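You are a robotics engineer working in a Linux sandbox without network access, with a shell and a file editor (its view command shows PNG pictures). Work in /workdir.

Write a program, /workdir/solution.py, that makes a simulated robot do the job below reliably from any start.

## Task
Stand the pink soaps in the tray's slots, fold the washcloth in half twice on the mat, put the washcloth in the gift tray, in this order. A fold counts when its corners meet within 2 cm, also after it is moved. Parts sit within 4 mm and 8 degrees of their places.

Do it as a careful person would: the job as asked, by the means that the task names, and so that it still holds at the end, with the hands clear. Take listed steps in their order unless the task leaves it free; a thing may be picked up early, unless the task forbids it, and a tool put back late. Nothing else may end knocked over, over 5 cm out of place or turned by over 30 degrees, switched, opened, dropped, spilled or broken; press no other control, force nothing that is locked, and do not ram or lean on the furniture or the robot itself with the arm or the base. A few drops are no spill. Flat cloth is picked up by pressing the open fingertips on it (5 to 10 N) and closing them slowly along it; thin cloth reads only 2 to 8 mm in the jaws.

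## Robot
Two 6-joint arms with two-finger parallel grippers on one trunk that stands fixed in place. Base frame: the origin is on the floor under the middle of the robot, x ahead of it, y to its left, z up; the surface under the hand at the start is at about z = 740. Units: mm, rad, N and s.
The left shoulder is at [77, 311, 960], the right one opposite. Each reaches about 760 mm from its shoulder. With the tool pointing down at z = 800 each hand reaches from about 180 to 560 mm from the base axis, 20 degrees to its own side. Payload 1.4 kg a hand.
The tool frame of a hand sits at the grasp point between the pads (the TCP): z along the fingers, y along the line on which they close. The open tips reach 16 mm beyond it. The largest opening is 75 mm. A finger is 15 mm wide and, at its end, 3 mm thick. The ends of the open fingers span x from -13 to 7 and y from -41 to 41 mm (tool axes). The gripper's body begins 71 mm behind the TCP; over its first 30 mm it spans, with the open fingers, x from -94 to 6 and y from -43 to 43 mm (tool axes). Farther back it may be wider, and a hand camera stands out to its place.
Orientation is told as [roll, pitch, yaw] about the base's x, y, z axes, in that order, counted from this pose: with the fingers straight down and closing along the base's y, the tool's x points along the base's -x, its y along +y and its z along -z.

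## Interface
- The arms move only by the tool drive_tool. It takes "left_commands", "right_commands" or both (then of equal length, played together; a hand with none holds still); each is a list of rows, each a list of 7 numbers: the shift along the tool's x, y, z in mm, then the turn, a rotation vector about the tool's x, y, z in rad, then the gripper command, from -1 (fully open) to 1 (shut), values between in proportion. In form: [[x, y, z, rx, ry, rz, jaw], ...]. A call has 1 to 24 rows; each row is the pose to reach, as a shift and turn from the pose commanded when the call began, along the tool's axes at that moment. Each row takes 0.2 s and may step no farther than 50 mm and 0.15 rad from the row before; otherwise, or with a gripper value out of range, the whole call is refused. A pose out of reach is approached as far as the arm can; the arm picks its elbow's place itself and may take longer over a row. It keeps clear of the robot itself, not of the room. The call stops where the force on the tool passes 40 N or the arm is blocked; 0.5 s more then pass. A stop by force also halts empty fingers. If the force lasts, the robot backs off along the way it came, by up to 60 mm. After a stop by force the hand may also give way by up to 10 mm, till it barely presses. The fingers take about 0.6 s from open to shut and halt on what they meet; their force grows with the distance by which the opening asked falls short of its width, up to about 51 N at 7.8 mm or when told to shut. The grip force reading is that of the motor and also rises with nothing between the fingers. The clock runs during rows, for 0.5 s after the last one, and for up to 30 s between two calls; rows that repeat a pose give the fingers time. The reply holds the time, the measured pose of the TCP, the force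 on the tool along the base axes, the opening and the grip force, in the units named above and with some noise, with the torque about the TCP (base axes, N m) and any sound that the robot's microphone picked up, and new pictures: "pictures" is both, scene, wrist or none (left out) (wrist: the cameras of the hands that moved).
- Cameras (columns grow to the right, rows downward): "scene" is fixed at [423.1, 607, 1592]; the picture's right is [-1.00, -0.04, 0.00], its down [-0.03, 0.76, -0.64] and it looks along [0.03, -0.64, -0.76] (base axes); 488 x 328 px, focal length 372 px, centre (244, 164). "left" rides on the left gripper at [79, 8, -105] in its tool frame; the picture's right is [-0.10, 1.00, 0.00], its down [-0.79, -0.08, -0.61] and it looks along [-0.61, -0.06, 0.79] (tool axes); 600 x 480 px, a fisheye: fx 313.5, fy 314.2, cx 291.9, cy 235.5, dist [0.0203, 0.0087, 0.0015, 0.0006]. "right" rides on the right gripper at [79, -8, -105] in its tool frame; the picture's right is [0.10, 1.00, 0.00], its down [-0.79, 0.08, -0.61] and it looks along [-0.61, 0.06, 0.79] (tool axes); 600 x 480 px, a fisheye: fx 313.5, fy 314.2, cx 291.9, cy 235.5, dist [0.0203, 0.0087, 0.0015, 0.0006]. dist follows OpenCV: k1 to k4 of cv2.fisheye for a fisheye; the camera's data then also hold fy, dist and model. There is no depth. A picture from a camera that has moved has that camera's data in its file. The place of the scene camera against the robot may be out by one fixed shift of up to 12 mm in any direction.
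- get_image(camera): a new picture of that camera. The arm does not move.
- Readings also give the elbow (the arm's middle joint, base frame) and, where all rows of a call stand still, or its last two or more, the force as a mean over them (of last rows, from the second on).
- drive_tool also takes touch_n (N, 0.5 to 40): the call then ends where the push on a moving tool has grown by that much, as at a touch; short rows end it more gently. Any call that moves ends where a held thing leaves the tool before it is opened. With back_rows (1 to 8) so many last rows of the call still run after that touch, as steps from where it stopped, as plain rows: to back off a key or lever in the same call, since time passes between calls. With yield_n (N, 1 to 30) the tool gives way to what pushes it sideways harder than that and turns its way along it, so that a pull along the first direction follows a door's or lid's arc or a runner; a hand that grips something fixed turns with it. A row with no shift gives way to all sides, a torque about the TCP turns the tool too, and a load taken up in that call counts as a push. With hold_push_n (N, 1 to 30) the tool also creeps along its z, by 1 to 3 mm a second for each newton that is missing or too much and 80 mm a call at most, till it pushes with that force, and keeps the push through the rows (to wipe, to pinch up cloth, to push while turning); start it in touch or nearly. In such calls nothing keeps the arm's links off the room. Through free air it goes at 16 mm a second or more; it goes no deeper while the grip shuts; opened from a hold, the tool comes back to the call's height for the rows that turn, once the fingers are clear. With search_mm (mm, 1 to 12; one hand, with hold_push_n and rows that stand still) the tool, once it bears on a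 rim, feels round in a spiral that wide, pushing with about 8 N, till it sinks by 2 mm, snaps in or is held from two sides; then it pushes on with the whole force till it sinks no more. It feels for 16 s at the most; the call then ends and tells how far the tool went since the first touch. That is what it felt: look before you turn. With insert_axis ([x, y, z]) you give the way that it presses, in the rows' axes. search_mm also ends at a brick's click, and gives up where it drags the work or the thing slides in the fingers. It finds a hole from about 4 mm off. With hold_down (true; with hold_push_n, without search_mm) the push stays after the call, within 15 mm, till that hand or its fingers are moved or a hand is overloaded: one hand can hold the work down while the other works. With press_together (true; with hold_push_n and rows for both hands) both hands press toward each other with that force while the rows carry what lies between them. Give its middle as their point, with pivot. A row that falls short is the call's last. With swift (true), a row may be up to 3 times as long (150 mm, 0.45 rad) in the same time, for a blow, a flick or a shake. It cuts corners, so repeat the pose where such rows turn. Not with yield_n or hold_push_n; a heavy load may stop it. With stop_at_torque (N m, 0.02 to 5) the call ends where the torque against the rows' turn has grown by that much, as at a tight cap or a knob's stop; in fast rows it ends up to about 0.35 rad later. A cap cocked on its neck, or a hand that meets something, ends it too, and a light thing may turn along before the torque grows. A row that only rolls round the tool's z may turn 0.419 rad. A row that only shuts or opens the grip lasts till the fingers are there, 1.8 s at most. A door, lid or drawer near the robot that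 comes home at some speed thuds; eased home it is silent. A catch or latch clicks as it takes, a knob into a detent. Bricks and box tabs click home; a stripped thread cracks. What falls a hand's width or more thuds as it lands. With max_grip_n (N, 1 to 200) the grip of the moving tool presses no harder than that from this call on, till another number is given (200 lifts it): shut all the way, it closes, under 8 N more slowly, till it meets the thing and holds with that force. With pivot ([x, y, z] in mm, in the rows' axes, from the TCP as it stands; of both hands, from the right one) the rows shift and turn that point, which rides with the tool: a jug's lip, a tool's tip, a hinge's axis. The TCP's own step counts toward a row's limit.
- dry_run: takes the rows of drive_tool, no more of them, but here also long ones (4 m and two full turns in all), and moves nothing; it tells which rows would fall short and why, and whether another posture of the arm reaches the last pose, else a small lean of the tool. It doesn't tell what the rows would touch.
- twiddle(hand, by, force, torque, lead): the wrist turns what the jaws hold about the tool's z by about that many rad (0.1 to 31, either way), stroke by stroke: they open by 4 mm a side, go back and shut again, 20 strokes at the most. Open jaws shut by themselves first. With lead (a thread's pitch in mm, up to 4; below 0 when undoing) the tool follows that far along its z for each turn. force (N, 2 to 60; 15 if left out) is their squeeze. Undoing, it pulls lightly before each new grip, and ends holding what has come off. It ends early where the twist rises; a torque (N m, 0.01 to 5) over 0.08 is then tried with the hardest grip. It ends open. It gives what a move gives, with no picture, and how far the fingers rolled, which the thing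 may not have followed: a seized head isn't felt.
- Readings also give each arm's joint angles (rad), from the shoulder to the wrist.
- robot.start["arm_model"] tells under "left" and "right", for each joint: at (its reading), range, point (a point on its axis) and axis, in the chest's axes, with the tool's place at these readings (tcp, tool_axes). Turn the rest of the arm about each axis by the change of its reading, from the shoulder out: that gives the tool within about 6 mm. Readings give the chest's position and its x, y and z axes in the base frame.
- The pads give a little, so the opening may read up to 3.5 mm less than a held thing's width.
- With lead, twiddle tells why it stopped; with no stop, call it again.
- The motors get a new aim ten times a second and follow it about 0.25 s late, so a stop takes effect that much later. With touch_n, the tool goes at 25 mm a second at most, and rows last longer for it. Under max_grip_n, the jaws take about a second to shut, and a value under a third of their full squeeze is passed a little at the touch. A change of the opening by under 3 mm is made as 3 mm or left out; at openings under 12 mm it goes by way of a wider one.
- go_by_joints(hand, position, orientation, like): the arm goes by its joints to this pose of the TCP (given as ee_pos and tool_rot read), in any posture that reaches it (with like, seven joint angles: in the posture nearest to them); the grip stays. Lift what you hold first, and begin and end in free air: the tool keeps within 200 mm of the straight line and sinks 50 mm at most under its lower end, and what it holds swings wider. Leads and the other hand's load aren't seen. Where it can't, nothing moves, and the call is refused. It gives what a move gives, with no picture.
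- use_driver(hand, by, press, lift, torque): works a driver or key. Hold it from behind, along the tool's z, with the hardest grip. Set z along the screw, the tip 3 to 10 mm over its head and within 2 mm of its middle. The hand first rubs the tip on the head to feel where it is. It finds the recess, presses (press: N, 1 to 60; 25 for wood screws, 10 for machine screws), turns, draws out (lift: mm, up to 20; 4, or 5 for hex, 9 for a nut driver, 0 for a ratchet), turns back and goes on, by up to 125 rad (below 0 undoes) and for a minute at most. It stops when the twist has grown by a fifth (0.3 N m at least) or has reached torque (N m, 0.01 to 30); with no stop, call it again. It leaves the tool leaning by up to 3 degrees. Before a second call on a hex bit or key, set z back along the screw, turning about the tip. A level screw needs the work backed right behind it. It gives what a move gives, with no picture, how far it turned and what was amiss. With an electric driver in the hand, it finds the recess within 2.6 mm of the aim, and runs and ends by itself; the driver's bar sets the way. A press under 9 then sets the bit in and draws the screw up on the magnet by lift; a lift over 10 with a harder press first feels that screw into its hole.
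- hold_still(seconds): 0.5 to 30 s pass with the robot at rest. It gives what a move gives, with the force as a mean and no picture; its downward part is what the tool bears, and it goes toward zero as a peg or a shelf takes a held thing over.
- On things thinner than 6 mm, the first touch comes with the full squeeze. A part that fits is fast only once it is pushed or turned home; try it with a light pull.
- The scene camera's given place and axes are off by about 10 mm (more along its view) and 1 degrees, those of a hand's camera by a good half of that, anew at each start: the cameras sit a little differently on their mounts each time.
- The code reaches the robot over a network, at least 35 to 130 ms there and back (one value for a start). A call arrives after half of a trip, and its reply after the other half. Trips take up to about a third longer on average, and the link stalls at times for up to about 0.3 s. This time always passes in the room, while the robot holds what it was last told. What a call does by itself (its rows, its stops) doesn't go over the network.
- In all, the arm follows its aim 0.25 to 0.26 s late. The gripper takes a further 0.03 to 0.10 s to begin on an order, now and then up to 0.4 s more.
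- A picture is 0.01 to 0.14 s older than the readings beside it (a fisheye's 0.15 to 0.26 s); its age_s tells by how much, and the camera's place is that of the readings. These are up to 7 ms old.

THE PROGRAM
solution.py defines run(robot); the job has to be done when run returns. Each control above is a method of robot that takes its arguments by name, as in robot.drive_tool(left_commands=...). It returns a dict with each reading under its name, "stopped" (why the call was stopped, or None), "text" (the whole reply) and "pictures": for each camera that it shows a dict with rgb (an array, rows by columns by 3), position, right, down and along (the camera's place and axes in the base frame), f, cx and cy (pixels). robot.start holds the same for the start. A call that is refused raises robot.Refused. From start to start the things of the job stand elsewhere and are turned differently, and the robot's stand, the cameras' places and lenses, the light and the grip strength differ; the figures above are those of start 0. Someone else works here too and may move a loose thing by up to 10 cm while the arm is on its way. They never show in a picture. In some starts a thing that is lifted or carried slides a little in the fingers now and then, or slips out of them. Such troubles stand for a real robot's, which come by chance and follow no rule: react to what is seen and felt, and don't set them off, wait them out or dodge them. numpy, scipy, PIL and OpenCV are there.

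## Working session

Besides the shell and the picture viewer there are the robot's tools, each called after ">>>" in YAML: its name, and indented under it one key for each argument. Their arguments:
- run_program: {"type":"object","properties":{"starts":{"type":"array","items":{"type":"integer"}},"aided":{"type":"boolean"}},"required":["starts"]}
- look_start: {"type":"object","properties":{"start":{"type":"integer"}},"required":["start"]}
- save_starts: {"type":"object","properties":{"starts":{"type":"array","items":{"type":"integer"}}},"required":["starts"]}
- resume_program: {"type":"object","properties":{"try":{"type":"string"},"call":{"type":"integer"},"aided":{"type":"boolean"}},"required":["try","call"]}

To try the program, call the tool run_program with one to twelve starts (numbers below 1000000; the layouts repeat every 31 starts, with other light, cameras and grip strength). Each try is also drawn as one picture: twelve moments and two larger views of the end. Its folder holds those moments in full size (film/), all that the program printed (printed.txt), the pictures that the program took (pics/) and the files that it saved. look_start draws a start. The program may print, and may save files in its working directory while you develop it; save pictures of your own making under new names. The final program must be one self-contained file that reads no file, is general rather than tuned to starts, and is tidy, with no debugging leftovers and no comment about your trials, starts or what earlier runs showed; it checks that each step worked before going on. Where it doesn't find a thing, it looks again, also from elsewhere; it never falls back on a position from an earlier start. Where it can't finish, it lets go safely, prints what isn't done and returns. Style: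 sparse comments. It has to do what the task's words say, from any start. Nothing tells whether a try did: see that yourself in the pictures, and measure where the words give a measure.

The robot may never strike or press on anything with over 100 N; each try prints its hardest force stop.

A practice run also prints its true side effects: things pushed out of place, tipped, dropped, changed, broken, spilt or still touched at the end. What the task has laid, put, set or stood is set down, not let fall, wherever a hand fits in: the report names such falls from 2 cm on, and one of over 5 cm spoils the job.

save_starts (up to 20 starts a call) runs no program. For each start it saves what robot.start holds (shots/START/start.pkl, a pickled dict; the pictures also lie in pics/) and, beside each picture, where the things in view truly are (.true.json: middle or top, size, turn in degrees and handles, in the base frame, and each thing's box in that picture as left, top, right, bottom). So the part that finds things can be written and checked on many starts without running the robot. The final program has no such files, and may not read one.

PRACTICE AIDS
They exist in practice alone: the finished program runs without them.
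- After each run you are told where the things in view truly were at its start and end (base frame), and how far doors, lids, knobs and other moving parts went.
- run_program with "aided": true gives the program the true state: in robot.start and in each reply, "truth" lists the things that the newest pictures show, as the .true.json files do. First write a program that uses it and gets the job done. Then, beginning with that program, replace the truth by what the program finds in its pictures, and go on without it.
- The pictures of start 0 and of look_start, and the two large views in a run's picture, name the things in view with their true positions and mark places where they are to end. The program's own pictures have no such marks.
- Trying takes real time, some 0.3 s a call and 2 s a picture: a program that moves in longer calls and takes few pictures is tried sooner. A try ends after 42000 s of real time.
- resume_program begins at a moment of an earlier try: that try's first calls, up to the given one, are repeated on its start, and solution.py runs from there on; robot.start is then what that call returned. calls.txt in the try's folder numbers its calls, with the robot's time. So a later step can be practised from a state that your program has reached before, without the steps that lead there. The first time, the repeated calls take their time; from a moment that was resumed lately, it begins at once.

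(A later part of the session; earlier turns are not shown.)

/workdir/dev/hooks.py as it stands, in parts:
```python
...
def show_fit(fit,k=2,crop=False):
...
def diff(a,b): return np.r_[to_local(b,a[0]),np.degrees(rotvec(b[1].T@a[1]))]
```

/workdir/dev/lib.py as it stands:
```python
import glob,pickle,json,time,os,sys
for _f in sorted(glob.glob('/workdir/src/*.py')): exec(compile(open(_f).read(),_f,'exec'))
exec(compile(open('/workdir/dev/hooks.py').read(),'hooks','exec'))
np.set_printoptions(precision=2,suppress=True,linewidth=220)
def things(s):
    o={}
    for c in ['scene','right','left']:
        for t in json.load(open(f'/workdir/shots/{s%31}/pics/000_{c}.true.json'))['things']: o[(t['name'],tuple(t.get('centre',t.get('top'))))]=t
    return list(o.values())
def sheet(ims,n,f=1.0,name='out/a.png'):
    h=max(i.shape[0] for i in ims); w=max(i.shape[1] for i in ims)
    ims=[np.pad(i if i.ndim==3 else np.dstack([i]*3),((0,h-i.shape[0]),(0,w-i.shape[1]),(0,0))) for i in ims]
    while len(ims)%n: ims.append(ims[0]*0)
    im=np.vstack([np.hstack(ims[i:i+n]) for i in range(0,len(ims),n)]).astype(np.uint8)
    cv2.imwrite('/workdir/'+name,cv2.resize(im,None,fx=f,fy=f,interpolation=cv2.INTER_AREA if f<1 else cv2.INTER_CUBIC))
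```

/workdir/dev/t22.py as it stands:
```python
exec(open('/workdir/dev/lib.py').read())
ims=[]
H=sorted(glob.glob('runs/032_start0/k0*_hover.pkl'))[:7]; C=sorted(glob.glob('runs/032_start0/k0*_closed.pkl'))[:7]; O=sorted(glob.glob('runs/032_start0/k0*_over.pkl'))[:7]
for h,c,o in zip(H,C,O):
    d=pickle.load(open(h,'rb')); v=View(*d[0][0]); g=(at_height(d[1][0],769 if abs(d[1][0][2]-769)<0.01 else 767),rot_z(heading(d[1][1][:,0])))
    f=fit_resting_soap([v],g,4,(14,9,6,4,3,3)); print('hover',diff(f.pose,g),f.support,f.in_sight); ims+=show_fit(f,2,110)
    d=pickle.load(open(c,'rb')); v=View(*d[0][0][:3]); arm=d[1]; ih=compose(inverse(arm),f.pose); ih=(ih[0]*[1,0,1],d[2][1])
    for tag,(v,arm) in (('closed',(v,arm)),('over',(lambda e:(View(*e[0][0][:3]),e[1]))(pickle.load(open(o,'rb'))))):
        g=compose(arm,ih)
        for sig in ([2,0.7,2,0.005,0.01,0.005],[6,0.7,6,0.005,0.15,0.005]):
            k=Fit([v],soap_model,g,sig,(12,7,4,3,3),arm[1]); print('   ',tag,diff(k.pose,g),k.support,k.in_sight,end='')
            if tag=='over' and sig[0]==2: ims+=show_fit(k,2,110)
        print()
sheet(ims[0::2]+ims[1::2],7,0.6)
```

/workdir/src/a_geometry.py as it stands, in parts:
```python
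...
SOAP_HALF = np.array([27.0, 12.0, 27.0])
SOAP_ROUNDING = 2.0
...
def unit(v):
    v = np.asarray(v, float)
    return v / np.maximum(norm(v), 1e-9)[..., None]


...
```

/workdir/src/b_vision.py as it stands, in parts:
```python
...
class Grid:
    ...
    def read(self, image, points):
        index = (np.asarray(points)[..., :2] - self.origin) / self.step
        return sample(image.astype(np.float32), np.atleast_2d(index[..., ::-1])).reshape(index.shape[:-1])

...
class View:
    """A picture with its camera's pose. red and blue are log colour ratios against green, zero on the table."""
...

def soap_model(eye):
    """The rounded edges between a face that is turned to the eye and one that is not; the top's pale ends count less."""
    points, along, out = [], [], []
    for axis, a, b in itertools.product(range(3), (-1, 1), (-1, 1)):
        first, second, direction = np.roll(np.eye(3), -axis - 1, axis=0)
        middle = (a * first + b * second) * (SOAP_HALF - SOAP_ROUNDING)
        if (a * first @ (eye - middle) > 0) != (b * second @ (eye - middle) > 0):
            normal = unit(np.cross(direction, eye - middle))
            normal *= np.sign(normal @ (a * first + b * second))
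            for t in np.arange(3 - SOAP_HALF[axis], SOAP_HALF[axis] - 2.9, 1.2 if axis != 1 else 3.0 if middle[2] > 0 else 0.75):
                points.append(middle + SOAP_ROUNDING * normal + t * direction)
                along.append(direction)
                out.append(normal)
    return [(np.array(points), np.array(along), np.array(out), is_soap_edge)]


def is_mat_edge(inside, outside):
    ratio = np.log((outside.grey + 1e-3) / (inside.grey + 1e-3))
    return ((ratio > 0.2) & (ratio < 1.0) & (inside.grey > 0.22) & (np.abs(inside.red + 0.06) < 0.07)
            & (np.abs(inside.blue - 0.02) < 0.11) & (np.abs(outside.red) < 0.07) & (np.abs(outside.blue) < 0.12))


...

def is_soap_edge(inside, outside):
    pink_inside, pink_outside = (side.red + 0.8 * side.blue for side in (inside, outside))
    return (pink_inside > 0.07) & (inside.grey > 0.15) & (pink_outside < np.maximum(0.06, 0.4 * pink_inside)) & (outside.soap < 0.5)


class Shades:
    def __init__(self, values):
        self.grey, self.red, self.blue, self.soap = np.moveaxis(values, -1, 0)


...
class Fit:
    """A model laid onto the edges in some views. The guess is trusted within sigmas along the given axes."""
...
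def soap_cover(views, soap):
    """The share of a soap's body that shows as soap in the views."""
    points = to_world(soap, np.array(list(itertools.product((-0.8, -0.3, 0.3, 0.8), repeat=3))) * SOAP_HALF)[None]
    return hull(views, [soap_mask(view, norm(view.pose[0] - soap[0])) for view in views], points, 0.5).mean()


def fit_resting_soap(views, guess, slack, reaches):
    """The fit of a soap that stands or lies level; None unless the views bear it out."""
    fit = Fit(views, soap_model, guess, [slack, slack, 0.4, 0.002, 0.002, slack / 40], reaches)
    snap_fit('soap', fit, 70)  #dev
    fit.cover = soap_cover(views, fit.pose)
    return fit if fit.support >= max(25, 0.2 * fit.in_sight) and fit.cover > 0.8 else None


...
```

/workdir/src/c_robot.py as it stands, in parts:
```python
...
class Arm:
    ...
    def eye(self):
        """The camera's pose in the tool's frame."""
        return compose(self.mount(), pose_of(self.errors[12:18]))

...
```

>>> run_program:
  starts: [4,12,29,7]
  aided: true

```text
start 4: the program ran to its end; ended at 270 s after 154 calls; force stops 0; side effects: none; picture: runs/033_start4/film.png
truly, at the start (base frame, mm): gift tray middle [195.0, -584.0, 755.0], turned -135.0 degrees; guest soap middle [487.0, -83.0, 767.0], turned -21.0 degrees; guest soap middle [703.0, -199.0, 767.0], turned -98.0 degrees; guest soap middle [696.0, -322.0, 767.0], turned -39.0 degrees; guest soap middle [583.0, -172.0, 767.0], turned -130.0 degrees; washcloth middle [389.0, -357.0, 760.0], its own corners [[398.0, -368.0, 745.0], [369.0, -477.0, 745.0], [326.0, -259.0, 745.0], [507.0, -284.0, 747.0]], 39% lying open; mat top [423.0, -338.0, 742.0], turned -135.0 degrees; gift tray top [219.0, -560.0, 745.0], turned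 -135.0 degrees; banded soap bar middle [614.0, -91.0, 755.0], turned -49.0 degrees
truly, at the end (base frame, mm): gift tray middle [196.0, -583.0, 755.0], turned -134.0 degrees; guest soap middle [149.0, -667.0, 772.0], turned -133.0 degrees; guest soap middle [77.0, -599.0, 772.0], turned 47.0 degrees; guest soap middle [113.0, -632.0, 772.0], turned -134.0 degrees; guest soap middle [185.0, -702.0, 772.0], turned 47.0 degrees; washcloth middle [389.0, -357.0, 760.0], its own corners [[398.0, -368.0, 745.0], [369.0, -477.0, 745.0], [326.0, -259.0, 745.0], [507.0, -284.0, 747.0]], 39% lying open; mat top [423.0, -338.0, 742.0], turned -135.0 degrees; gift tray top [220.0, -559.0, 745.0], turned -134.0 degrees
truly, parts that move: brown mailer right inner wall turns from 90 (shut) to 0 (open) degrees: -0 at the start, -0 to -0 on the way, -0 at the end; brown mailer right wall top turns from 90 (shut) to 0 (open) degrees: -0 at the start, -0 to -0 on the way, -0 at the end; brown mailer right front ear turns from 90 (shut) to 0 (open) degrees: -0 at the start, -0 to -0 on the way, -0 at the end; brown mailer right outer wall turns from 90 (shut) to 0 (open) degrees: -0 at the start, -0 to -0 on the way, -0 at the end; brown mailer right back ear turns from 90 (shut) to 0 (open) degrees: 0 at the start, 0 to 0 on the way, 0 at the end; brown mailer front wall turns from 90 (shut) to 0 (open) degrees: 0 at the start, 0 to 0 on the way, 0 at the end; brown mailer right lid wing turns from 90 (shut) to 0 (open) degrees: 0 at the start, 0 to 0 on the way, 0 at the end; brown mailer back wall turns from 90 (shut) to 0 (open) degrees: -0 at the start, -0 to -0 on the way, -0 at the end

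start 12: the program ran to its end; ended at 362 s after 205 calls; force stops 0; side effects: none; picture: runs/033_start12/film.png
truly, at the start (base frame, mm): gift tray middle [487.0, -245.0, 756.0], turned -56.0 degrees; guest soap middle [476.0, 225.0, 767.0], turned -62.0 degrees; guest soap middle [287.0, 261.0, 767.0], turned -153.0 degrees; guest soap middle [384.0, 237.0, 767.0], turned 102.0 degrees; guest soap middle [602.0, 255.0, 767.0], turned -176.0 degrees; washcloth middle [353.0, 13.0, 761.0], its own corners [[392.0, 32.0, 745.0], [428.0, -75.0, 745.0], [241.0, 7.0, 744.0], [354.0, 163.0, 746.0]], 37% lying open; mat top [438.0, 10.0, 742.0], turned -90.0 degrees; gift tray top [468.0, -217.0, 747.0], turned -56.0 degrees; banded soap bar middle [398.0, 320.0, 755.0], turned -4.0 degrees; brown mailer right inner wall middle [397.0, 413.0, 741.0], turned to -0.0 degrees (shut 90.0, open 0.0); brown mailer right wall top middle [397.0, 443.0, 741.0], turned to -0.0 degrees (shut 90.0, open 0.0); brown mailer right front ear middle [319.0, 483.0, 741.0], turned to -0.0 degrees (shut 90.0, open 0.0); brown mailer right outer wall middle [397.0, 474.0, 741.0], turned to -0.0 degrees (shut 90.0, open 0.0)
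truly, at the end (base frame, mm): gift tray middle [486.0, -245.0, 757.0], turned -56.0 degrees; guest soap middle [517.0, -338.0, 772.0], turned -57.0 degrees; guest soap middle [558.0, -309.0, 772.0], turned 124.0 degrees; guest soap middle [600.0, -282.0, 772.0], turned -57.0 degrees; guest soap middle [474.0, -364.0, 772.0], turned 123.0 degrees; washcloth middle [353.0, 13.0, 761.0], its own corners [[392.0, 32.0, 745.0], [428.0, -75.0, 745.0], [241.0, 7.0, 744.0], [354.0, 163.0, 746.0]], 37% lying open; mat top [438.0, 10.0, 742.0], turned -90.0 degrees; gift tray top [467.0, -216.0, 747.0], turned -56.0 degrees; brown mailer right front ear middle [319.0, 483.0, 741.0], turned to -0.0 degrees (shut 90.0, open 0.0); banded soap bar middle [398.0, 320.0, 755.0], turned -4.0 degrees; brown mailer right inner wall middle [397.0, 413.0, 741.0], turned to -0.0 degrees (shut 90.0, open 0.0); brown mailer right wall top middle [397.0, 443.0, 741.0], turned to -0.0 degrees (shut 90.0, open 0.0); brown mailer right outer wall middle [397.0, 474.0, 741.0], turned to -0.0 degrees (shut 90.0, open 0.0); brown mailer front wall middle [318.0, 590.0, 741.0], turned to 0.0 degrees (shut 90.0, open 0.0); brown mailer right back ear middle [475.0, 483.0, 741.0], turned to 0.0 degrees (shut 90.0, open 0.0); brown mailer middle [397.0, 590.0, 741.0], turned -90.0 degrees
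truly, parts that move: brown mailer right inner wall turns from 90 (shut) to 0 (open) degrees: -0 at the start, -0 to -0 on the way, -0 at the end; brown mailer right wall top turns from 90 (shut) to 0 (open) degrees: -0 at the start, -0 to -0 on the way, -0 at the end; brown mailer right front ear turns from 90 (shut) to 0 (open) degrees: -0 at the start, -0 to -0 on the way, -0 at the end; brown mailer right outer wall turns from 90 (shut) to 0 (open) degrees: -0 at the start, -0 to -0 on the way, -0 at the end; brown mailer front wall turns from 90 (shut) to 0 (open) degrees: 0 at the start, 0 to 0 on the way, 0 at the end; brown mailer right back ear turns from 90 (shut) to 0 (open) degrees: 0 at the start, 0 to 0 on the way, 0 at the end; brown mailer right lid wing turns from 90 (shut) to 0 (open) degrees: 0 at the start, 0 to 0 on the way, 0 at the end; brown mailer back wall turns from 90 (shut) to 0 (open) degrees: -0 at the start, -0 to -0 on the way, -0 at the end

start 29: the program ran to its end; ended at 577 s after 285 calls; force stops 0; side effects: gift soap3 is still touched; picture: runs/033_start29/film.png
truly, at the start (base frame, mm): gift tray middle [432.0, -308.0, 755.0], turned -83.0 degrees; guest soap middle [366.0, 247.0, 767.0], turned -25.0 degrees; guest soap middle [476.0, 246.0, 767.0], turned -93.0 degrees; guest soap middle [563.0, 222.0, 767.0], turned 89.0 degrees; guest soap middle [741.0, 106.0, 767.0], turned -39.0 degrees; washcloth middle [407.0, 7.0, 761.0], its own corners [[420.0, 1.0, 745.0], [508.0, -66.0, 745.0], [276.0, -38.0, 736.0], [383.0, 137.0, 746.0]], 40% lying open; mat top [488.0, 10.0, 742.0], turned -90.0 degrees; gift tray top [428.0, -274.0, 745.0], turned -83.0 degrees; brown mailer right front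 ear middle [370.0, 483.0, 741.0], turned to -0.0 degrees (shut 90.0, open 0.0); brown mailer front wall middle [369.0, 590.0, 741.0], turned to 0.0 degrees (shut 90.0, open 0.0); brown mailer right wall top middle [447.0, 443.0, 741.0], turned to -0.0 degrees (shut 90.0, open 0.0); brown mailer right outer wall middle [447.0, 474.0, 741.0], turned to -0.0 degrees (shut 90.0, open 0.0); brown mailer right inner wall middle [447.0, 413.0, 741.0], turned to -0.0 degrees (shut 90.0, open 0.0); banded soap bar middle [448.0, 320.0, 755.0], turned -4.0 degrees; brown mailer middle [447.0, 590.0, 741.0], turned -90.0 degrees; brown mailer left front ear middle [370.0, 697.0, 741.0], turned to -0.0 degrees (shut 90.0, open 0.0)
truly, at the end (base frame, mm): gift tray middle [431.0, -308.0, 755.0], turned -83.0 degrees; guest soap middle [517.0, -392.0, 772.0], turned -83.0 degrees; guest soap middle [466.0, -399.0, 772.0], turned 96.0 degrees; guest soap middle [416.0, -405.0, 772.0], turned 97.0 degrees; guest soap middle [739.0, 106.0, 827.0], turned -39.0 degrees; washcloth middle [407.0, 7.0, 761.0], its own corners [[420.0, 1.0, 745.0], [508.0, -66.0, 745.0], [276.0, -38.0, 736.0], [383.0, 137.0, 746.0]], 40% lying open; mat top [488.0, 10.0, 742.0], turned -90.0 degrees; gift tray top [426.0, -275.0, 745.0], turned -83.0 degrees; banded soap bar middle [448.0, 320.0, 755.0], turned -4.0 degrees; brown mailer right lid wing middle [604.0, 493.0, 741.0], turned to 0.0 degrees (shut 90.0, open 0.0); brown mailer right inner wall middle [447.0, 413.0, 741.0], turned to -0.0 degrees (shut 90.0, open 0.0); brown mailer right back ear middle [525.0, 482.0, 741.0], turned to 0.0 degrees (shut 90.0, open 0.0); brown mailer right wall top middle [447.0, 443.0, 741.0], turned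 to -0.0 degrees (shut 90.0, open 0.0)
truly, parts that move: brown mailer right front ear turns from 90 (shut) to 0 (open) degrees: -0 at the start, -0 to -0 on the way, -0 at the end; brown mailer front wall turns from 90 (shut) to 0 (open) degrees: 0 at the start, 0 to 0 on the way, 0 at the end; brown mailer right wall top turns from 90 (shut) to 0 (open) degrees: -0 at the start, -0 to -0 on the way, -0 at the end; brown mailer right outer wall turns from 90 (shut) to 0 (open) degrees: -0 at the start, -0 to -0 on the way, -0 at the end; brown mailer right inner wall turns from 90 (shut) to 0 (open) degrees: -0 at the start, -0 to -0 on the way, -0 at the end; brown mailer left front ear turns from 90 (shut) to 0 (open) degrees: -0 at the start, -0 to -0 on the way, -0 at the end; brown mailer right back ear turns from 90 (shut) to 0 (open) degrees: 0 at the start, 0 to 0 on the way, 0 at the end; brown mailer right lid wing turns from 90 (shut) to 0 (open) degrees: 0 at the start, 0 to 0 on the way, 0 at the end
there is nowhere to stand the soap that is held

start 7: the program ran to its end; ended at 301 s after 175 calls; force stops 0; side effects: none; picture: runs/033_start7/film.png
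truly, at the start (base frame, mm): gift tray middle [449.0, -356.0, 756.0], turned 75.0 degrees; guest soap middle [344.0, 201.0, 767.0], turned 61.0 degrees; guest soap middle [479.0, 119.0, 767.0], turned 144.0 degrees; guest soap middle [377.0, 120.0, 767.0], turned -49.0 degrees; guest soap middle [700.0, 112.0, 767.0], turned -26.0 degrees; washcloth middle [374.0, -91.0, 757.0], its own corners [[392.0, -96.0, 744.0], [461.0, -188.0, 745.0], [288.0, -112.0, 677.0], [361.0, 46.0, 746.0]], 39% lying open; mat top [488.0, -90.0, 742.0], turned -90.0 degrees; gift tray top [441.0, -389.0, 746.0], turned 75.0 degrees; brown mailer right front ear middle [370.0, 383.0, 741.0], turned to -0.0 degrees (shut 90.0, open 0.0); brown mailer front wall middle [369.0, 490.0, 741.0], turned to 0.0 degrees (shut 90.0, open 0.0); brown mailer right outer wall middle [447.0, 374.0, 741.0], turned to -0.0 degrees (shut 90.0, open 0.0); brown mailer middle [447.0, 490.0, 741.0], turned -90.0 degrees; brown mailer right wall top middle [447.0, 343.0, 741.0], turned to -0.0 degrees (shut 90.0, open 0.0); brown mailer left front ear middle [370.0, 597.0, 741.0], turned to -0.0 degrees (shut 90.0, open 0.0); brown mailer right inner wall middle [447.0, 313.0, 741.0], turned to -0.0 degrees (shut 90.0, open 0.0); brown mailer left outer wall middle [447.0, 606.0, 741.0], turned to -0.0 degrees (shut 90.0, open 0.0)
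truly, at the end (base frame, mm): gift tray middle [449.0, -356.0, 756.0], turned 75.0 degrees; guest soap middle [545.0, -286.0, 774.0], turned 75.0 degrees; guest soap middle [449.0, -260.0, 774.0], turned 74.0 degrees; guest soap middle [498.0, -273.0, 774.0], turned -105.0 degrees; guest soap middle [400.0, -246.0, 774.0], turned -105.0 degrees; washcloth middle [374.0, -91.0, 757.0], its own corners [[392.0, -96.0, 744.0], [461.0, -188.0, 745.0], [288.0, -112.0, 677.0], [361.0, 46.0, 746.0]], 39% lying open; mat top [488.0, -90.0, 742.0], turned -90.0 degrees; gift tray top [440.0, -389.0, 746.0], turned 75.0 degrees; brown mailer right front ear middle [370.0, 383.0, 741.0], turned to -0.0 degrees (shut 90.0, open 0.0); brown mailer front wall middle [369.0, 490.0, 741.0], turned to 0.0 degrees (shut 90.0, open 0.0); brown mailer right outer wall middle [447.0, 374.0, 741.0], turned to -0.0 degrees (shut 90.0, open 0.0); brown mailer right wall top middle [447.0, 343.0, 741.0], turned to -0.0 degrees (shut 90.0, open 0.0); brown mailer right inner wall middle [447.0, 313.0, 741.0], turned to -0.0 degrees (shut 90.0, open 0.0); brown mailer middle [447.0, 490.0, 741.0], turned -90.0 degrees; banded soap bar middle [448.0, 220.0, 755.0], turned -4.0 degrees; brown mailer right back ear middle [525.0, 382.0, 741.0], turned to 0.0 degrees (shut 90.0, open 0.0)
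truly, parts that move: brown mailer right front ear turns from 90 (shut) to 0 (open) degrees: -0 at the start, -0 to -0 on the way, -0 at the end; brown mailer front wall turns from 90 (shut) to 0 (open) degrees: 0 at the start, 0 to 0 on the way, 0 at the end; brown mailer right outer wall turns from 90 (shut) to 0 (open) degrees: -0 at the start, -0 to -0 on the way, -0 at the end; brown mailer right wall top turns from 90 (shut) to 0 (open) degrees: -0 at the start, -0 to -0 on the way, -0 at the end; brown mailer left front ear turns from 90 (shut) to 0 (open) degrees: -0 at the start, -0 to -0 on the way, -0 at the end; brown mailer right inner wall turns from 90 (shut) to 0 (open) degrees: -0 at the start, -0 to -0 on the way, -0 at the end; brown mailer left outer wall turns from 90 (shut) to 0 (open) degrees: -0 at the start, -0 to -0 on the way, -0 at the end; brown mailer right back ear turns from 90 (shut) to 0 (open) degrees: 0 at the start, 0 to 0 on the way, 0 at the end
```

```bash
cd /workdir; for s in 4 12 7; do echo == $s; grep -E "SURPRISE|TROUBLE|slid|!|shortfall|entering|errors" runs/033_start$s/log.txt | cut -c1-210; done; echo == 29; grep -vE "settle|slot cover|  soap" runs/033_start29/log.txt | cut -c1-170 | tail -62
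```

```text
== 4
[24 26s] left errors [ 0.43 -0.02 -2.69] [ 0.71  0.08 -0.11  0.07  0.34 -1.37  3.72  2.13  1.46] [ 3.41 -1.92 -8.58] [ 0.18  0.15 -0.31 -0.14] misfits [2.29 7.18 5.64 3.54 3.44 4.51 2.48 2.51 2.08] mat [ 418.81
[44 58s] right errors [-5.6  -0.85  0.71] [ 0.02 -0.11  0.22  0.16 -0.03  0.21 -1.51 -0.59  0.02] [-4.16  0.87  6.77] [ 0.32 -0.58 -0.1  -0.18] misfits [ 2.29  7.13  5.64  3.5   3.46  4.56  2.48  2.51  2.1  10.
[78 130s] entering [ 0.23  0.24 13.94 -0.1  -0.38  0.32] [1.4 0.7 1.1]
[96 163s] entering [ 0.63 -0.88 13.22 -0.55 -0.33  0.19] [0.7 0.  1.3]
[112 193s] entering [ 1.26 -0.89 13.7  -0.45 -0.36 -0.08] [-1.   0.8  1.5]
[138 242s] held [-1.46 -0.82 -0.07 -0.06  0.05 -0.09] 72 slid [-1.36 -0.85 -8.48 -0.17  1.09 -0.17] 120
[141 247s] entering [-0.13  0.17 12.33 -0.15  0.13  0.21] [-0.2 -0.5  0.9]
== 12
[25 35s] left errors [ 3.36 -0.15 -3.12] [ 0.27 -0.19  0.07 -0.05  0.37  0.06  5.75 -0.54  1.9 ] [ 1.44 -1.04 11.02] [-0.13 -0.19 -0.3  -0.27] misfits [ 5.49  6.48  6.15  5.93  3.36  7.41 13.55  1.33  2.51] mat
[44 69s] right errors [-16.1   -1.36   3.23] [-0.52 -0.58  0.21  0.15  0.51 -0.08 -3.27  0.77 -0.29] [-0.24  2.68  3.33] [-0.01 -0.81 -0.38 -0.13] misfits [ 5.5   6.45  6.21  5.86  3.39  7.41 13.61  1.31  2.52 
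[76 131s] entering [-0.09 -0.37 13.98  0.15  0.11 -0.02] [-1.5 -0.2  1.3]
[108 188s] entering [-0.13  0.04 14.44  0.14  0.05  0.15] [-0.4  0.1 -0.3]
[140 247s] entering [-0.17 -0.9  12.75 -0.1  -0.16  0.06] [ 0.5 -0.3  1.1]
[147 260s] SURPRISE a soap is no longer where it was
[192 342s] entering [ 0.13  0.42 12.88  0.15  0.19 -0.03] [0.8 0.  1.7]
== 7
[24 32s] left errors [ 2.48  0.04 -0.13] [ 0.61 -0.57  0.08 -0.05  0.51  0.13  2.19 -0.33 -2.5 ] [ 2.07 -1.11  7.12] [ 0.11 -0.29  0.25 -0.11] misfits [ 2.66  2.07  3.36  5.21  2.73  2.7   2.82 16.96  5.3 ] mat
[43 65s] right errors [-7.77 -1.54  2.83] [-0.44 -0.66  0.09  0.06  0.86 -0.09 -2.65 -0.82  0.33] [ 1.39 -1.92  9.27] [-0.25  0.65  0.36 -0.16] misfits [ 2.66  2.07  3.37  5.2   2.72  2.7   2.82 16.97  5.33  4.
[74 124s] entering [ 1.04  0.12 12.91 -0.17  0.05  0.02] [-0.3 -1.2  1. ]
[90 151s] entering [-0.8  -0.62 12.48  0.11 -0.16 -0.06] [ 1.2 -1.4 -0.4]
[106 177s] entering [ 0.28  0.25 13.45  0.01  0.11 -0.18] [-0.3  0.4  1. ]
[118 198s]   ! ['stopped in row 1 (left hand): the held thing left the tool; the commanded pose is now the measured one']
[119 199s] SURPRISE a soap slipped out of the fingers
[144 246s] held [ 5.64 -0.82  0.02 -0.18  0.73  0.41] 78 slid [ 0.95 -1.12  1.84  0.02  4.1   0.35] 103
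[162 280s] entering [-0.2  -0.16 13.51 -0.16 -0.12 -0.19] [-0.1 -0.3  0.6]
== 29
[62 103s] PICK slot 3 2.07 right [362.14 249.86 767.33 -24.85] 54.00 40.00
[65 115s] hover [ 0.26  1.4   0.87 -0.02  0.02 -0.61] 124 178 0.94
[68 121s] gripped 53.60 [ 1.24 -0.11  1.88 -0.03  0.25  0.13]
[69 123s] PLACE [ 511.97 -393.81  774.02  -83.23] True
[71 128s] held [ 0.01 -3.13 -4.65  0.31 -0.02  0.04] 112  [ 0.02 -3.15 -4.77  1.55  0.03  0.02] 110
[71 128s] slot (0, 0) [ 1.28 -0.3   0.96  0.01 -0.26  0.4 ] 116 142
[76 137s] entering [ 1.09  0.83 12.88  0.06  0.08  0.05] [-0.5  0.2  1.7]
[77 138s] seated [-0.43 -2.17 -1.2  -0.54  0.18 -0.19] [-1.  -0.2  5.2]
[80 141s] PICK slot 2 2.59 left [472.51 248.23 767.44  88.49] 24.00 10.00
[83 150s] hover [-0.12  1.07 -0.28 -0.02  0.01 -1.11] 112 196 0.98
[86 156s] gripped 23.60 [ 1.23  0.88  0.67 -0.17  0.18  0.04]
[87 158s] PLACE [ 353.62 -109.27  769.    -60.  ] False
[90 164s] held [-0.62  0.   -1.2  -0.13  0.23  0.01] 111  [-0.5  -0.01 -1.09 -0.11  1.21  0.01] 110
[92 167s] stood [-4.22  0.53 -0.49 -0.12  0.82 -0.13]
[94 170s] PICK slot 2 0.39 right [ 351.98 -105.35  769.    -60.13] 24.00 25.00
[97 179s] SURPRISE a soap is no longer where it was
[105 194s] tray [ 425.08 -308.76  741.66  -83.26] 692 886 [3]
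[114 210s] PICK slot 2 0.39 right [ 352.21 -106.21  769.07  119.92] 24.00 25.00
[117 222s] hover [ 5.5   0.29  0.08  0.    0.   -0.33] 59 96 0.87
[120 228s] gripped 23.50 [0.46 0.35 1.67 0.06 0.17 0.  ]
[121 230s] PLACE [ 461.1  -398.76  774.66   96.74] True
[123 233s] held [-0.65 -0.69  1.59  0.06  0.03 -0.02] 36  [-2.11 -0.71  0.99  0.05  3.45 -0.03] 37
[123 233s] slot (0, 0) [ 1.02  0.48 -0.66  0.1  -0.08  0.21] 139 195
[126 238s] entering [-3.2  -1.83 25.25 -0.73  1.45  0.11] [-0.2  0.6  3.9]
[129 242s] held [-0.5   0.58  0.08 -0.04  0.01 -0.1 ] 38 slid [-2.85  0.72 -1.3  -0.02  5.13  0.14] 130
[129 242s] slot (0, 0) [ 1.25  0.14 -0.38  0.11 -0.05  0.08] 142 190
[134 250s] entering [ 0.23 -0.25 13.55 -0.21 -0.   -0.24] [ 0.5 -0.1  1. ]
[135 252s] seated [ 0.42  0.92  1.34  0.09  0.27 -0.3 ] [-1.9  0.5  4.7]
[138 255s] PICK slot 1 2.84 left [558.7  223.76 766.57 -91.13] 54.00 15.00
[141 264s] hover [ 0.25  2.21 -0.3   0.03  0.02  0.09] 105 178 0.94
[144 270s] gripped 53.60 [ 2.29 -0.02  2.55 -0.09  0.46 -0.2 ]
[145 272s] PLACE [ 353.62 -109.27  769.    150.  ] False
[147 277s] held [ 1.01 -4.41 -0.01  0.24 -0.03  0.  ] 50 slid [ 0.96 -4.33 -9.1   1.51  0.06 -0.02] 114
[149 280s] stood [ 1.92 -1.27 -0.06 -0.31 -0.65 -0.05]
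[151 283s] PICK slot 1 0.40 right [ 352.6  -107.21  769.    149.95] 24.00 25.00
[155 296s] SURPRISE a soap is no longer where it was
[164 315s] tray [ 424.94 -309.24  741.19  -83.23] 606 732 [2, 3]
[173 331s] PICK slot 1 0.49 right [ 353.   -108.14  768.47  151.05] 24.00 30.00
[177 345s] SURPRISE a soap is no longer where it was
[186 364s] tray [ 425.09 -308.81  741.63  -83.37] 481 726 [2, 3]
[195 380s] PICK slot 1 0.49 right [ 353.34 -108.28  768.54  151.3 ] 24.00 30.00
[199 394s] SURPRISE a soap is no longer where it was
[208 413s] tray [ 424.54 -309.03  741.7   -83.1 ] 485 734 [2, 3]
[217 429s] PICK slot 1 0.49 right [ 353.37 -108.59  768.39  150.76] 24.00 30.00
[221 442s] SURPRISE a soap is no longer where it was
[230 461s] tray [ 424.84 -309.01  740.99  -83.29] 574 732 [2, 3]
[239 477s] PICK slot 1 0.49 right [ 352.65 -108.19  768.54  151.39] 24.00 30.00
[243 491s] SURPRISE a soap is no longer where it was
[252 510s] tray [ 425.13 -308.87  741.67  -83.43] 519 737 [2, 3]
[261 525s] PICK slot 1 0.46 right [ 353.51 -108.48  768.49  -29.18] 24.00 25.00
[264 535s] hover [ 3.32  0.46  0.15 -0.09 -0.   -0.92] 116 178 0.88
[267 541s] gripped 23.60 [-0.27 -1.17  3.32  0.08  0.15  0.22]
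[268 542s] PLACE [ 411.37 -404.71  775.01   96.57] True
[271 549s] held [-1.16 -0.56  0.41  0.04 -0.07 -0.01] 39  [-0.63 -0.57  0.65  0.04 -1.43 -0.04] 38
[271 549s] slot (0, 0) [ 0.88  0.08 -0.92  0.05  0.04  0.22] 85 135
[274 554s] entering [ 0.52  0.95 13.28 -0.02 -0.41 -0.09] [ 2.2  0.2 -0.1]
[275 555s] seated [ 0.16  1.76  3.33  0.06 -0.01 -0.11] [-0.9  1.3  6.8]
[278 558s] PICK slot 0 6.61 left [735.08 107.46 766.27 -38.23] 24.00 60.00
[281 568s] hover [ 3.25  1.23  1.04  0.07 -0.02 -1.35] 125 164 1.00
[284 574s] gripped 23.50 [ 6.29 -0.95  3.33  0.21  0.64 -0.31]
[285 577s] TROUBLE there is nowhere to stand the soap that is held
[285 577s] end
```

```bash
cd /workdir; cat > dev/t23.py <<'E'
exec(open('/workdir/dev/lib.py').read())
ims=[]
H=sorted(glob.glob('runs/033_start29/k*_hover.pkl'))
for h in [H[i] for i in (0,2,3,5,6,10)]:
    d=pickle.load(open(h,'rb')); v=View(*d[0][0]); g=d[1]
    f=Fit([v], soap_model, g, [4,4, 0.4, 0.002, 0.002, 0.1], (14,9,6,4,3,3)); print('hover',diff(f.pose,g),f.support,f.in_sight,soap_cover([v],f.pose)); ims+=show_fit(f,1)
sheet(ims,3,1)
E
python3 dev/t23.py; grep -A3 "PICK slot 0" runs/033_start29/log.txt | head; tail -7 runs/033_start29/log.txt
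```

```text
hover [ 0.26  1.4   0.87 -0.02  0.02 -0.61] 124 178 0.9427035
hover [-4.13 -0.64  0.03  0.   -0.   -0.38] 67 96 0.75
hover [ 5.5   0.29  0.08  0.    0.   -0.33] 59 96 0.87474537
hover [-3.98 -0.52 -0.01  0.    0.   -0.06] 58 96 0.74658275
hover [-3.01 -0.89  0.14  0.   -0.   -1.19] 58 96 0.7494845
hover [ 3.32  0.46  0.15 -0.09 -0.   -0.92] 116 178 0.875
[278 558s] PICK slot 0 6.61 left [735.08 107.46 766.27 -38.23] 24.00 60.00
[281 568s] hover [ 3.25  1.23  1.04  0.07 -0.02 -1.35] 125 164 1.00
[282 570s]    settle [ 1.04  0.34 -0.34 -0.    0.13  0.08]
[284 574s] gripped 23.50 [ 6.29 -0.95  3.33  0.21  0.64 -0.31]
[278 558s]   slot cover 1 0.83
[278 558s] PICK slot 0 6.61 left [735.08 107.46 766.27 -38.23] 24.00 60.00
[281 568s] hover [ 3.25  1.23  1.04  0.07 -0.02 -1.35] 125 164 1.00
[282 570s]    settle [ 1.04  0.34 -0.34 -0.    0.13  0.08]
[284 574s] gripped 23.50 [ 6.29 -0.95  3.33  0.21  0.64 -0.31]
[285 577s] TROUBLE there is nowhere to stand the soap that is held
[285 577s] end
```

View /workdir/out/a.png

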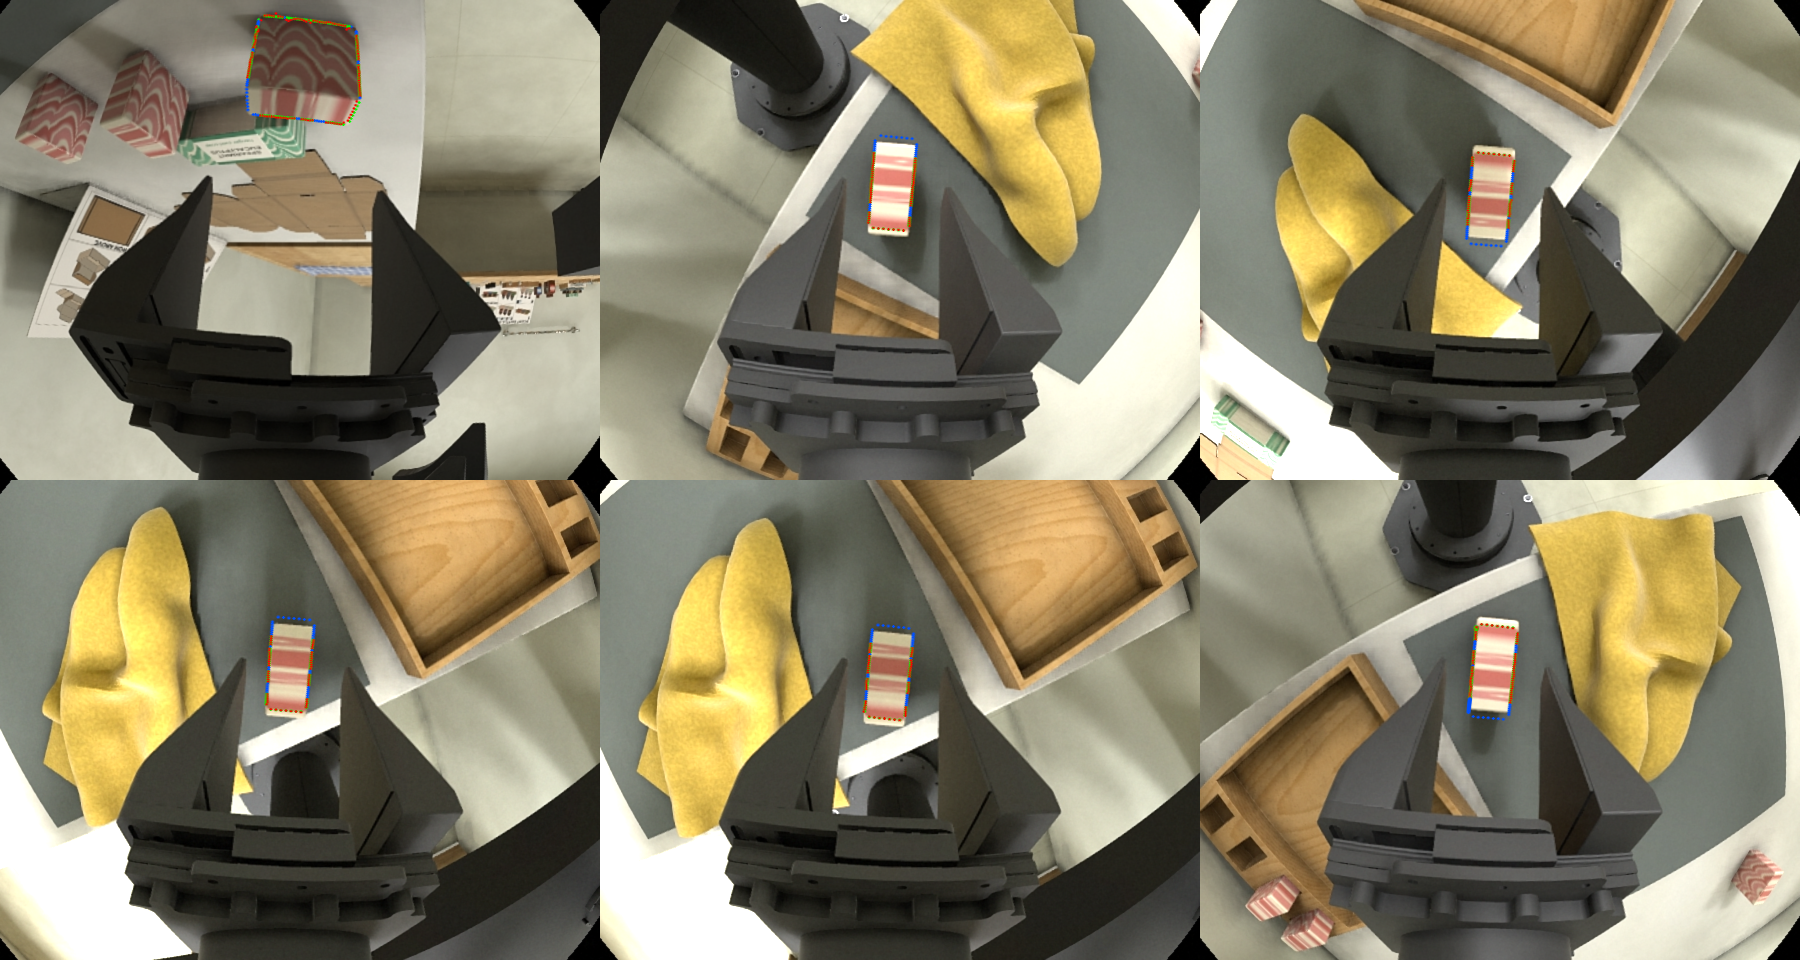

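```bash
cd /workdir; python3 - <<'E'
s=open('src/b_vision.py').read()
i=s.index('def soap_model(eye):'); j=s.index('def is_mat_edge')
s=s[:i]+'''def soap_model(eye):
    """The rounded edges between a face that is turned to the eye and one that is not."""
    edges = []
    for axis, a, b in itertools.product(range(3), (-1, 1), (-1, 1)):
        first, second, direction = np.roll(np.eye(3), -axis - 1, axis=0)
        middle = (a * first + b * second) * (SOAP_HALF - SOAP_ROUNDING)
        if (a * first @ (eye - middle) > 0) != (b * second @ (eye - middle) > 0):
            out = unit(np.cross(direction, eye - middle))
            out *= np.sign(out @ (a * first + b * second))
            span = np.arange(3 - SOAP_HALF[axis], SOAP_HALF[axis] - 2.9, 0.75 if axis == 1 else 1.2)[:, None]
            test = is_soap_end if axis == 1 and middle[2] > 0 else is_soap_edge
            edges.append((middle + SOAP_ROUNDING * out + span * direction, 0 * span + direction, 0 * span + out, test))
    return edges


'''+s[j:]
i=s.index('def is_soap_edge'); j=s.index('class Shades')
s=s[:i]+'''def is_soap_end(inside, outside):
    """An edge that can't be the border of a pale stripe."""
    soapy = (inside.red > -0.03) & (inside.blue > -0.22) & (inside.grey > 0.15)
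    apart = (outside.grey < 0.8 * inside.grey) | (outside.blue < -0.28)
    return soapy & apart & (outside.red + 0.8 * outside.blue < 0.08) & (outside.soap < 0.5)


def is_soap_edge(inside, outside):
    pink_inside, pink_outside = (side.red + 0.8 * side.blue for side in (inside, outside))
    pink = (pink_inside > 0.07) & (inside.grey > 0.15) & (pink_outside < np.maximum(0.06, 0.4 * pink_inside))
    return (pink & (outside.soap < 0.5)) | ((inside.soap > 0.3) & is_soap_end(inside, outside))


'''+s[j:]
s=s.replace("fit.cover > 0.8 else None","fit.cover > 0.7 else None")
open('src/b_vision.py','w').write(s)
E
python3 dev/t23.py; python3 dev/t22.py | cut -c1-150; cat dev/t17.py | head -20
```

```text
hover [ 0.34  1.2   1.03 -0.01  0.04 -0.91] 145 214 0.94293773
hover [-0.56 -0.66 -0.08  0.    0.   -0.42] 125 132 0.7543674
hover [ 1.29  0.31  0.18  0.   -0.   -0.33] 123 132 0.9235133
hover [-0.21 -0.55  0.09 -0.   -0.   -0.06] 115 132 0.7501415
hover [ 0.82 -0.99  0.42  0.   -0.   -1.13] 122 132 0.8859036
hover [-1.01  0.56  0.02 -0.09  0.   -1.08] 167 214 0.9531655
hover [-0.18 -0.1   0.24 -0.01 -0.   -1.87] 147 214
    closed [-1.83  0.39  1.11 -0.17 -0.49 -0.03] 89 214    closed [ 0.07  0.54  0.22  0.07 -3.18 -0.02] 87 214
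    over [-2.85  0.33  0.63 -0.22 -0.15  0.05] 116 214    over [-1.45  0.27 -1.59 -0.21  6.46  0.04] 119 214
hover [ 0.33  0.1   0.5   0.05  0.01 -1.01] 180 214
    closed [-1.07  0.46  0.01 -0.17  0.02  0.03] 110 214    closed [-1.11  0.47  0.06 -0.18 -0.    0.02] 110 214
    over [-6.34  0.65  8.12 -0.24 -0.07  0.03] 86 214    over [-6.49  0.7   8.31 -0.2   0.23  0.06] 86 214
hover [ 0.51 -0.23 -0.08  0.01 -0.01  0.4 ] 164 214
    closed [-0.83  0.47  0.28 -0.17 -0.13 -0.58] 126 214    closed [-1.73  0.38  1.16  0.03 -2.08 -0.6 ] 129 214
    over [-0.99 -0.15 -0.35 -0.07  0.13 -0.67] 100 214    over [ -8.9   -0.28   5.93   0.08 -15.16  -0.22] 81 214
hover [-0.78  0.39 -0.33  0.01  0.   -2.13] 162 214
    closed [-0.74  0.73  0.51 -0.04  0.2   0.02] 98 214    closed [-0.64  0.73  0.45 -0.02  1.18  0.01] 96 214
    over [-1.05 -1.13  1.26 -0.12 -0.07  0.08] 92 214    over [-1.11 -1.12  1.26 -0.15 -0.63  0.08] 93 214
hover [-0.57 -1.25 -0.15 -0.   -0.01  0.67] 172 214
    closed [-1.59  0.24  0.9  -0.16 -0.19 -0.57] 120 214    closed [-2.76  0.1   1.71  0.12 -5.49 -0.38] 124 214
    over [-1.57  0.27  0.58 -0.04  0.01 -0.49] 118 214    over [-1.82  0.21  0.88  0.01 -0.02 -0.53] 120 214
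hover [-2.65 -1.31 -0.28 -0.01  0.01 -0.88] 159 214
    closed [ 0.8   0.35  0.88  0.1  -0.    0.04] 100 214    closed [ 0.76  0.34  0.9   0.12 -0.35  0.03] 98 214
    over [ 1.44 -0.66  1.84  0.15 -0.09 -0.01] 98 214    over [ 1.35 -0.66  1.94  0.14 -0.36 -0.01] 99 214
hover [-0.2  -0.7  -0.03  0.01 -0.01  0.31] 169 214
    closed [-0.83  0.37  0.19  0.17  0.09 -0.55] 92 214    closed [ 0.05  0.62 -0.66  0.18  1.98 -0.39] 92 207
    over [-1.33 -0.12  0.12  0.06  0.06 -0.56] 104 214    over [-1.12 -0.07 -0.05  0.01  1.24 -0.49] 102 214
exec(open('/workdir/dev/lib.py').read())
for s in (12,4,15):
    src,mat,tray,soaps=pickle.load(open(f'ck/tour{s}.pkl','rb')); views=[View(*v) for v in src]; t=time.time()
    print(s,[show_pose(x).round(0).tolist() for x in soaps]); find_soaps(views); print(time.time()-t)
    f=find_tray(views); print('tray',f and diff(f.pose,tray),f and (f.support,f.in_sight),time.time()-t)
```

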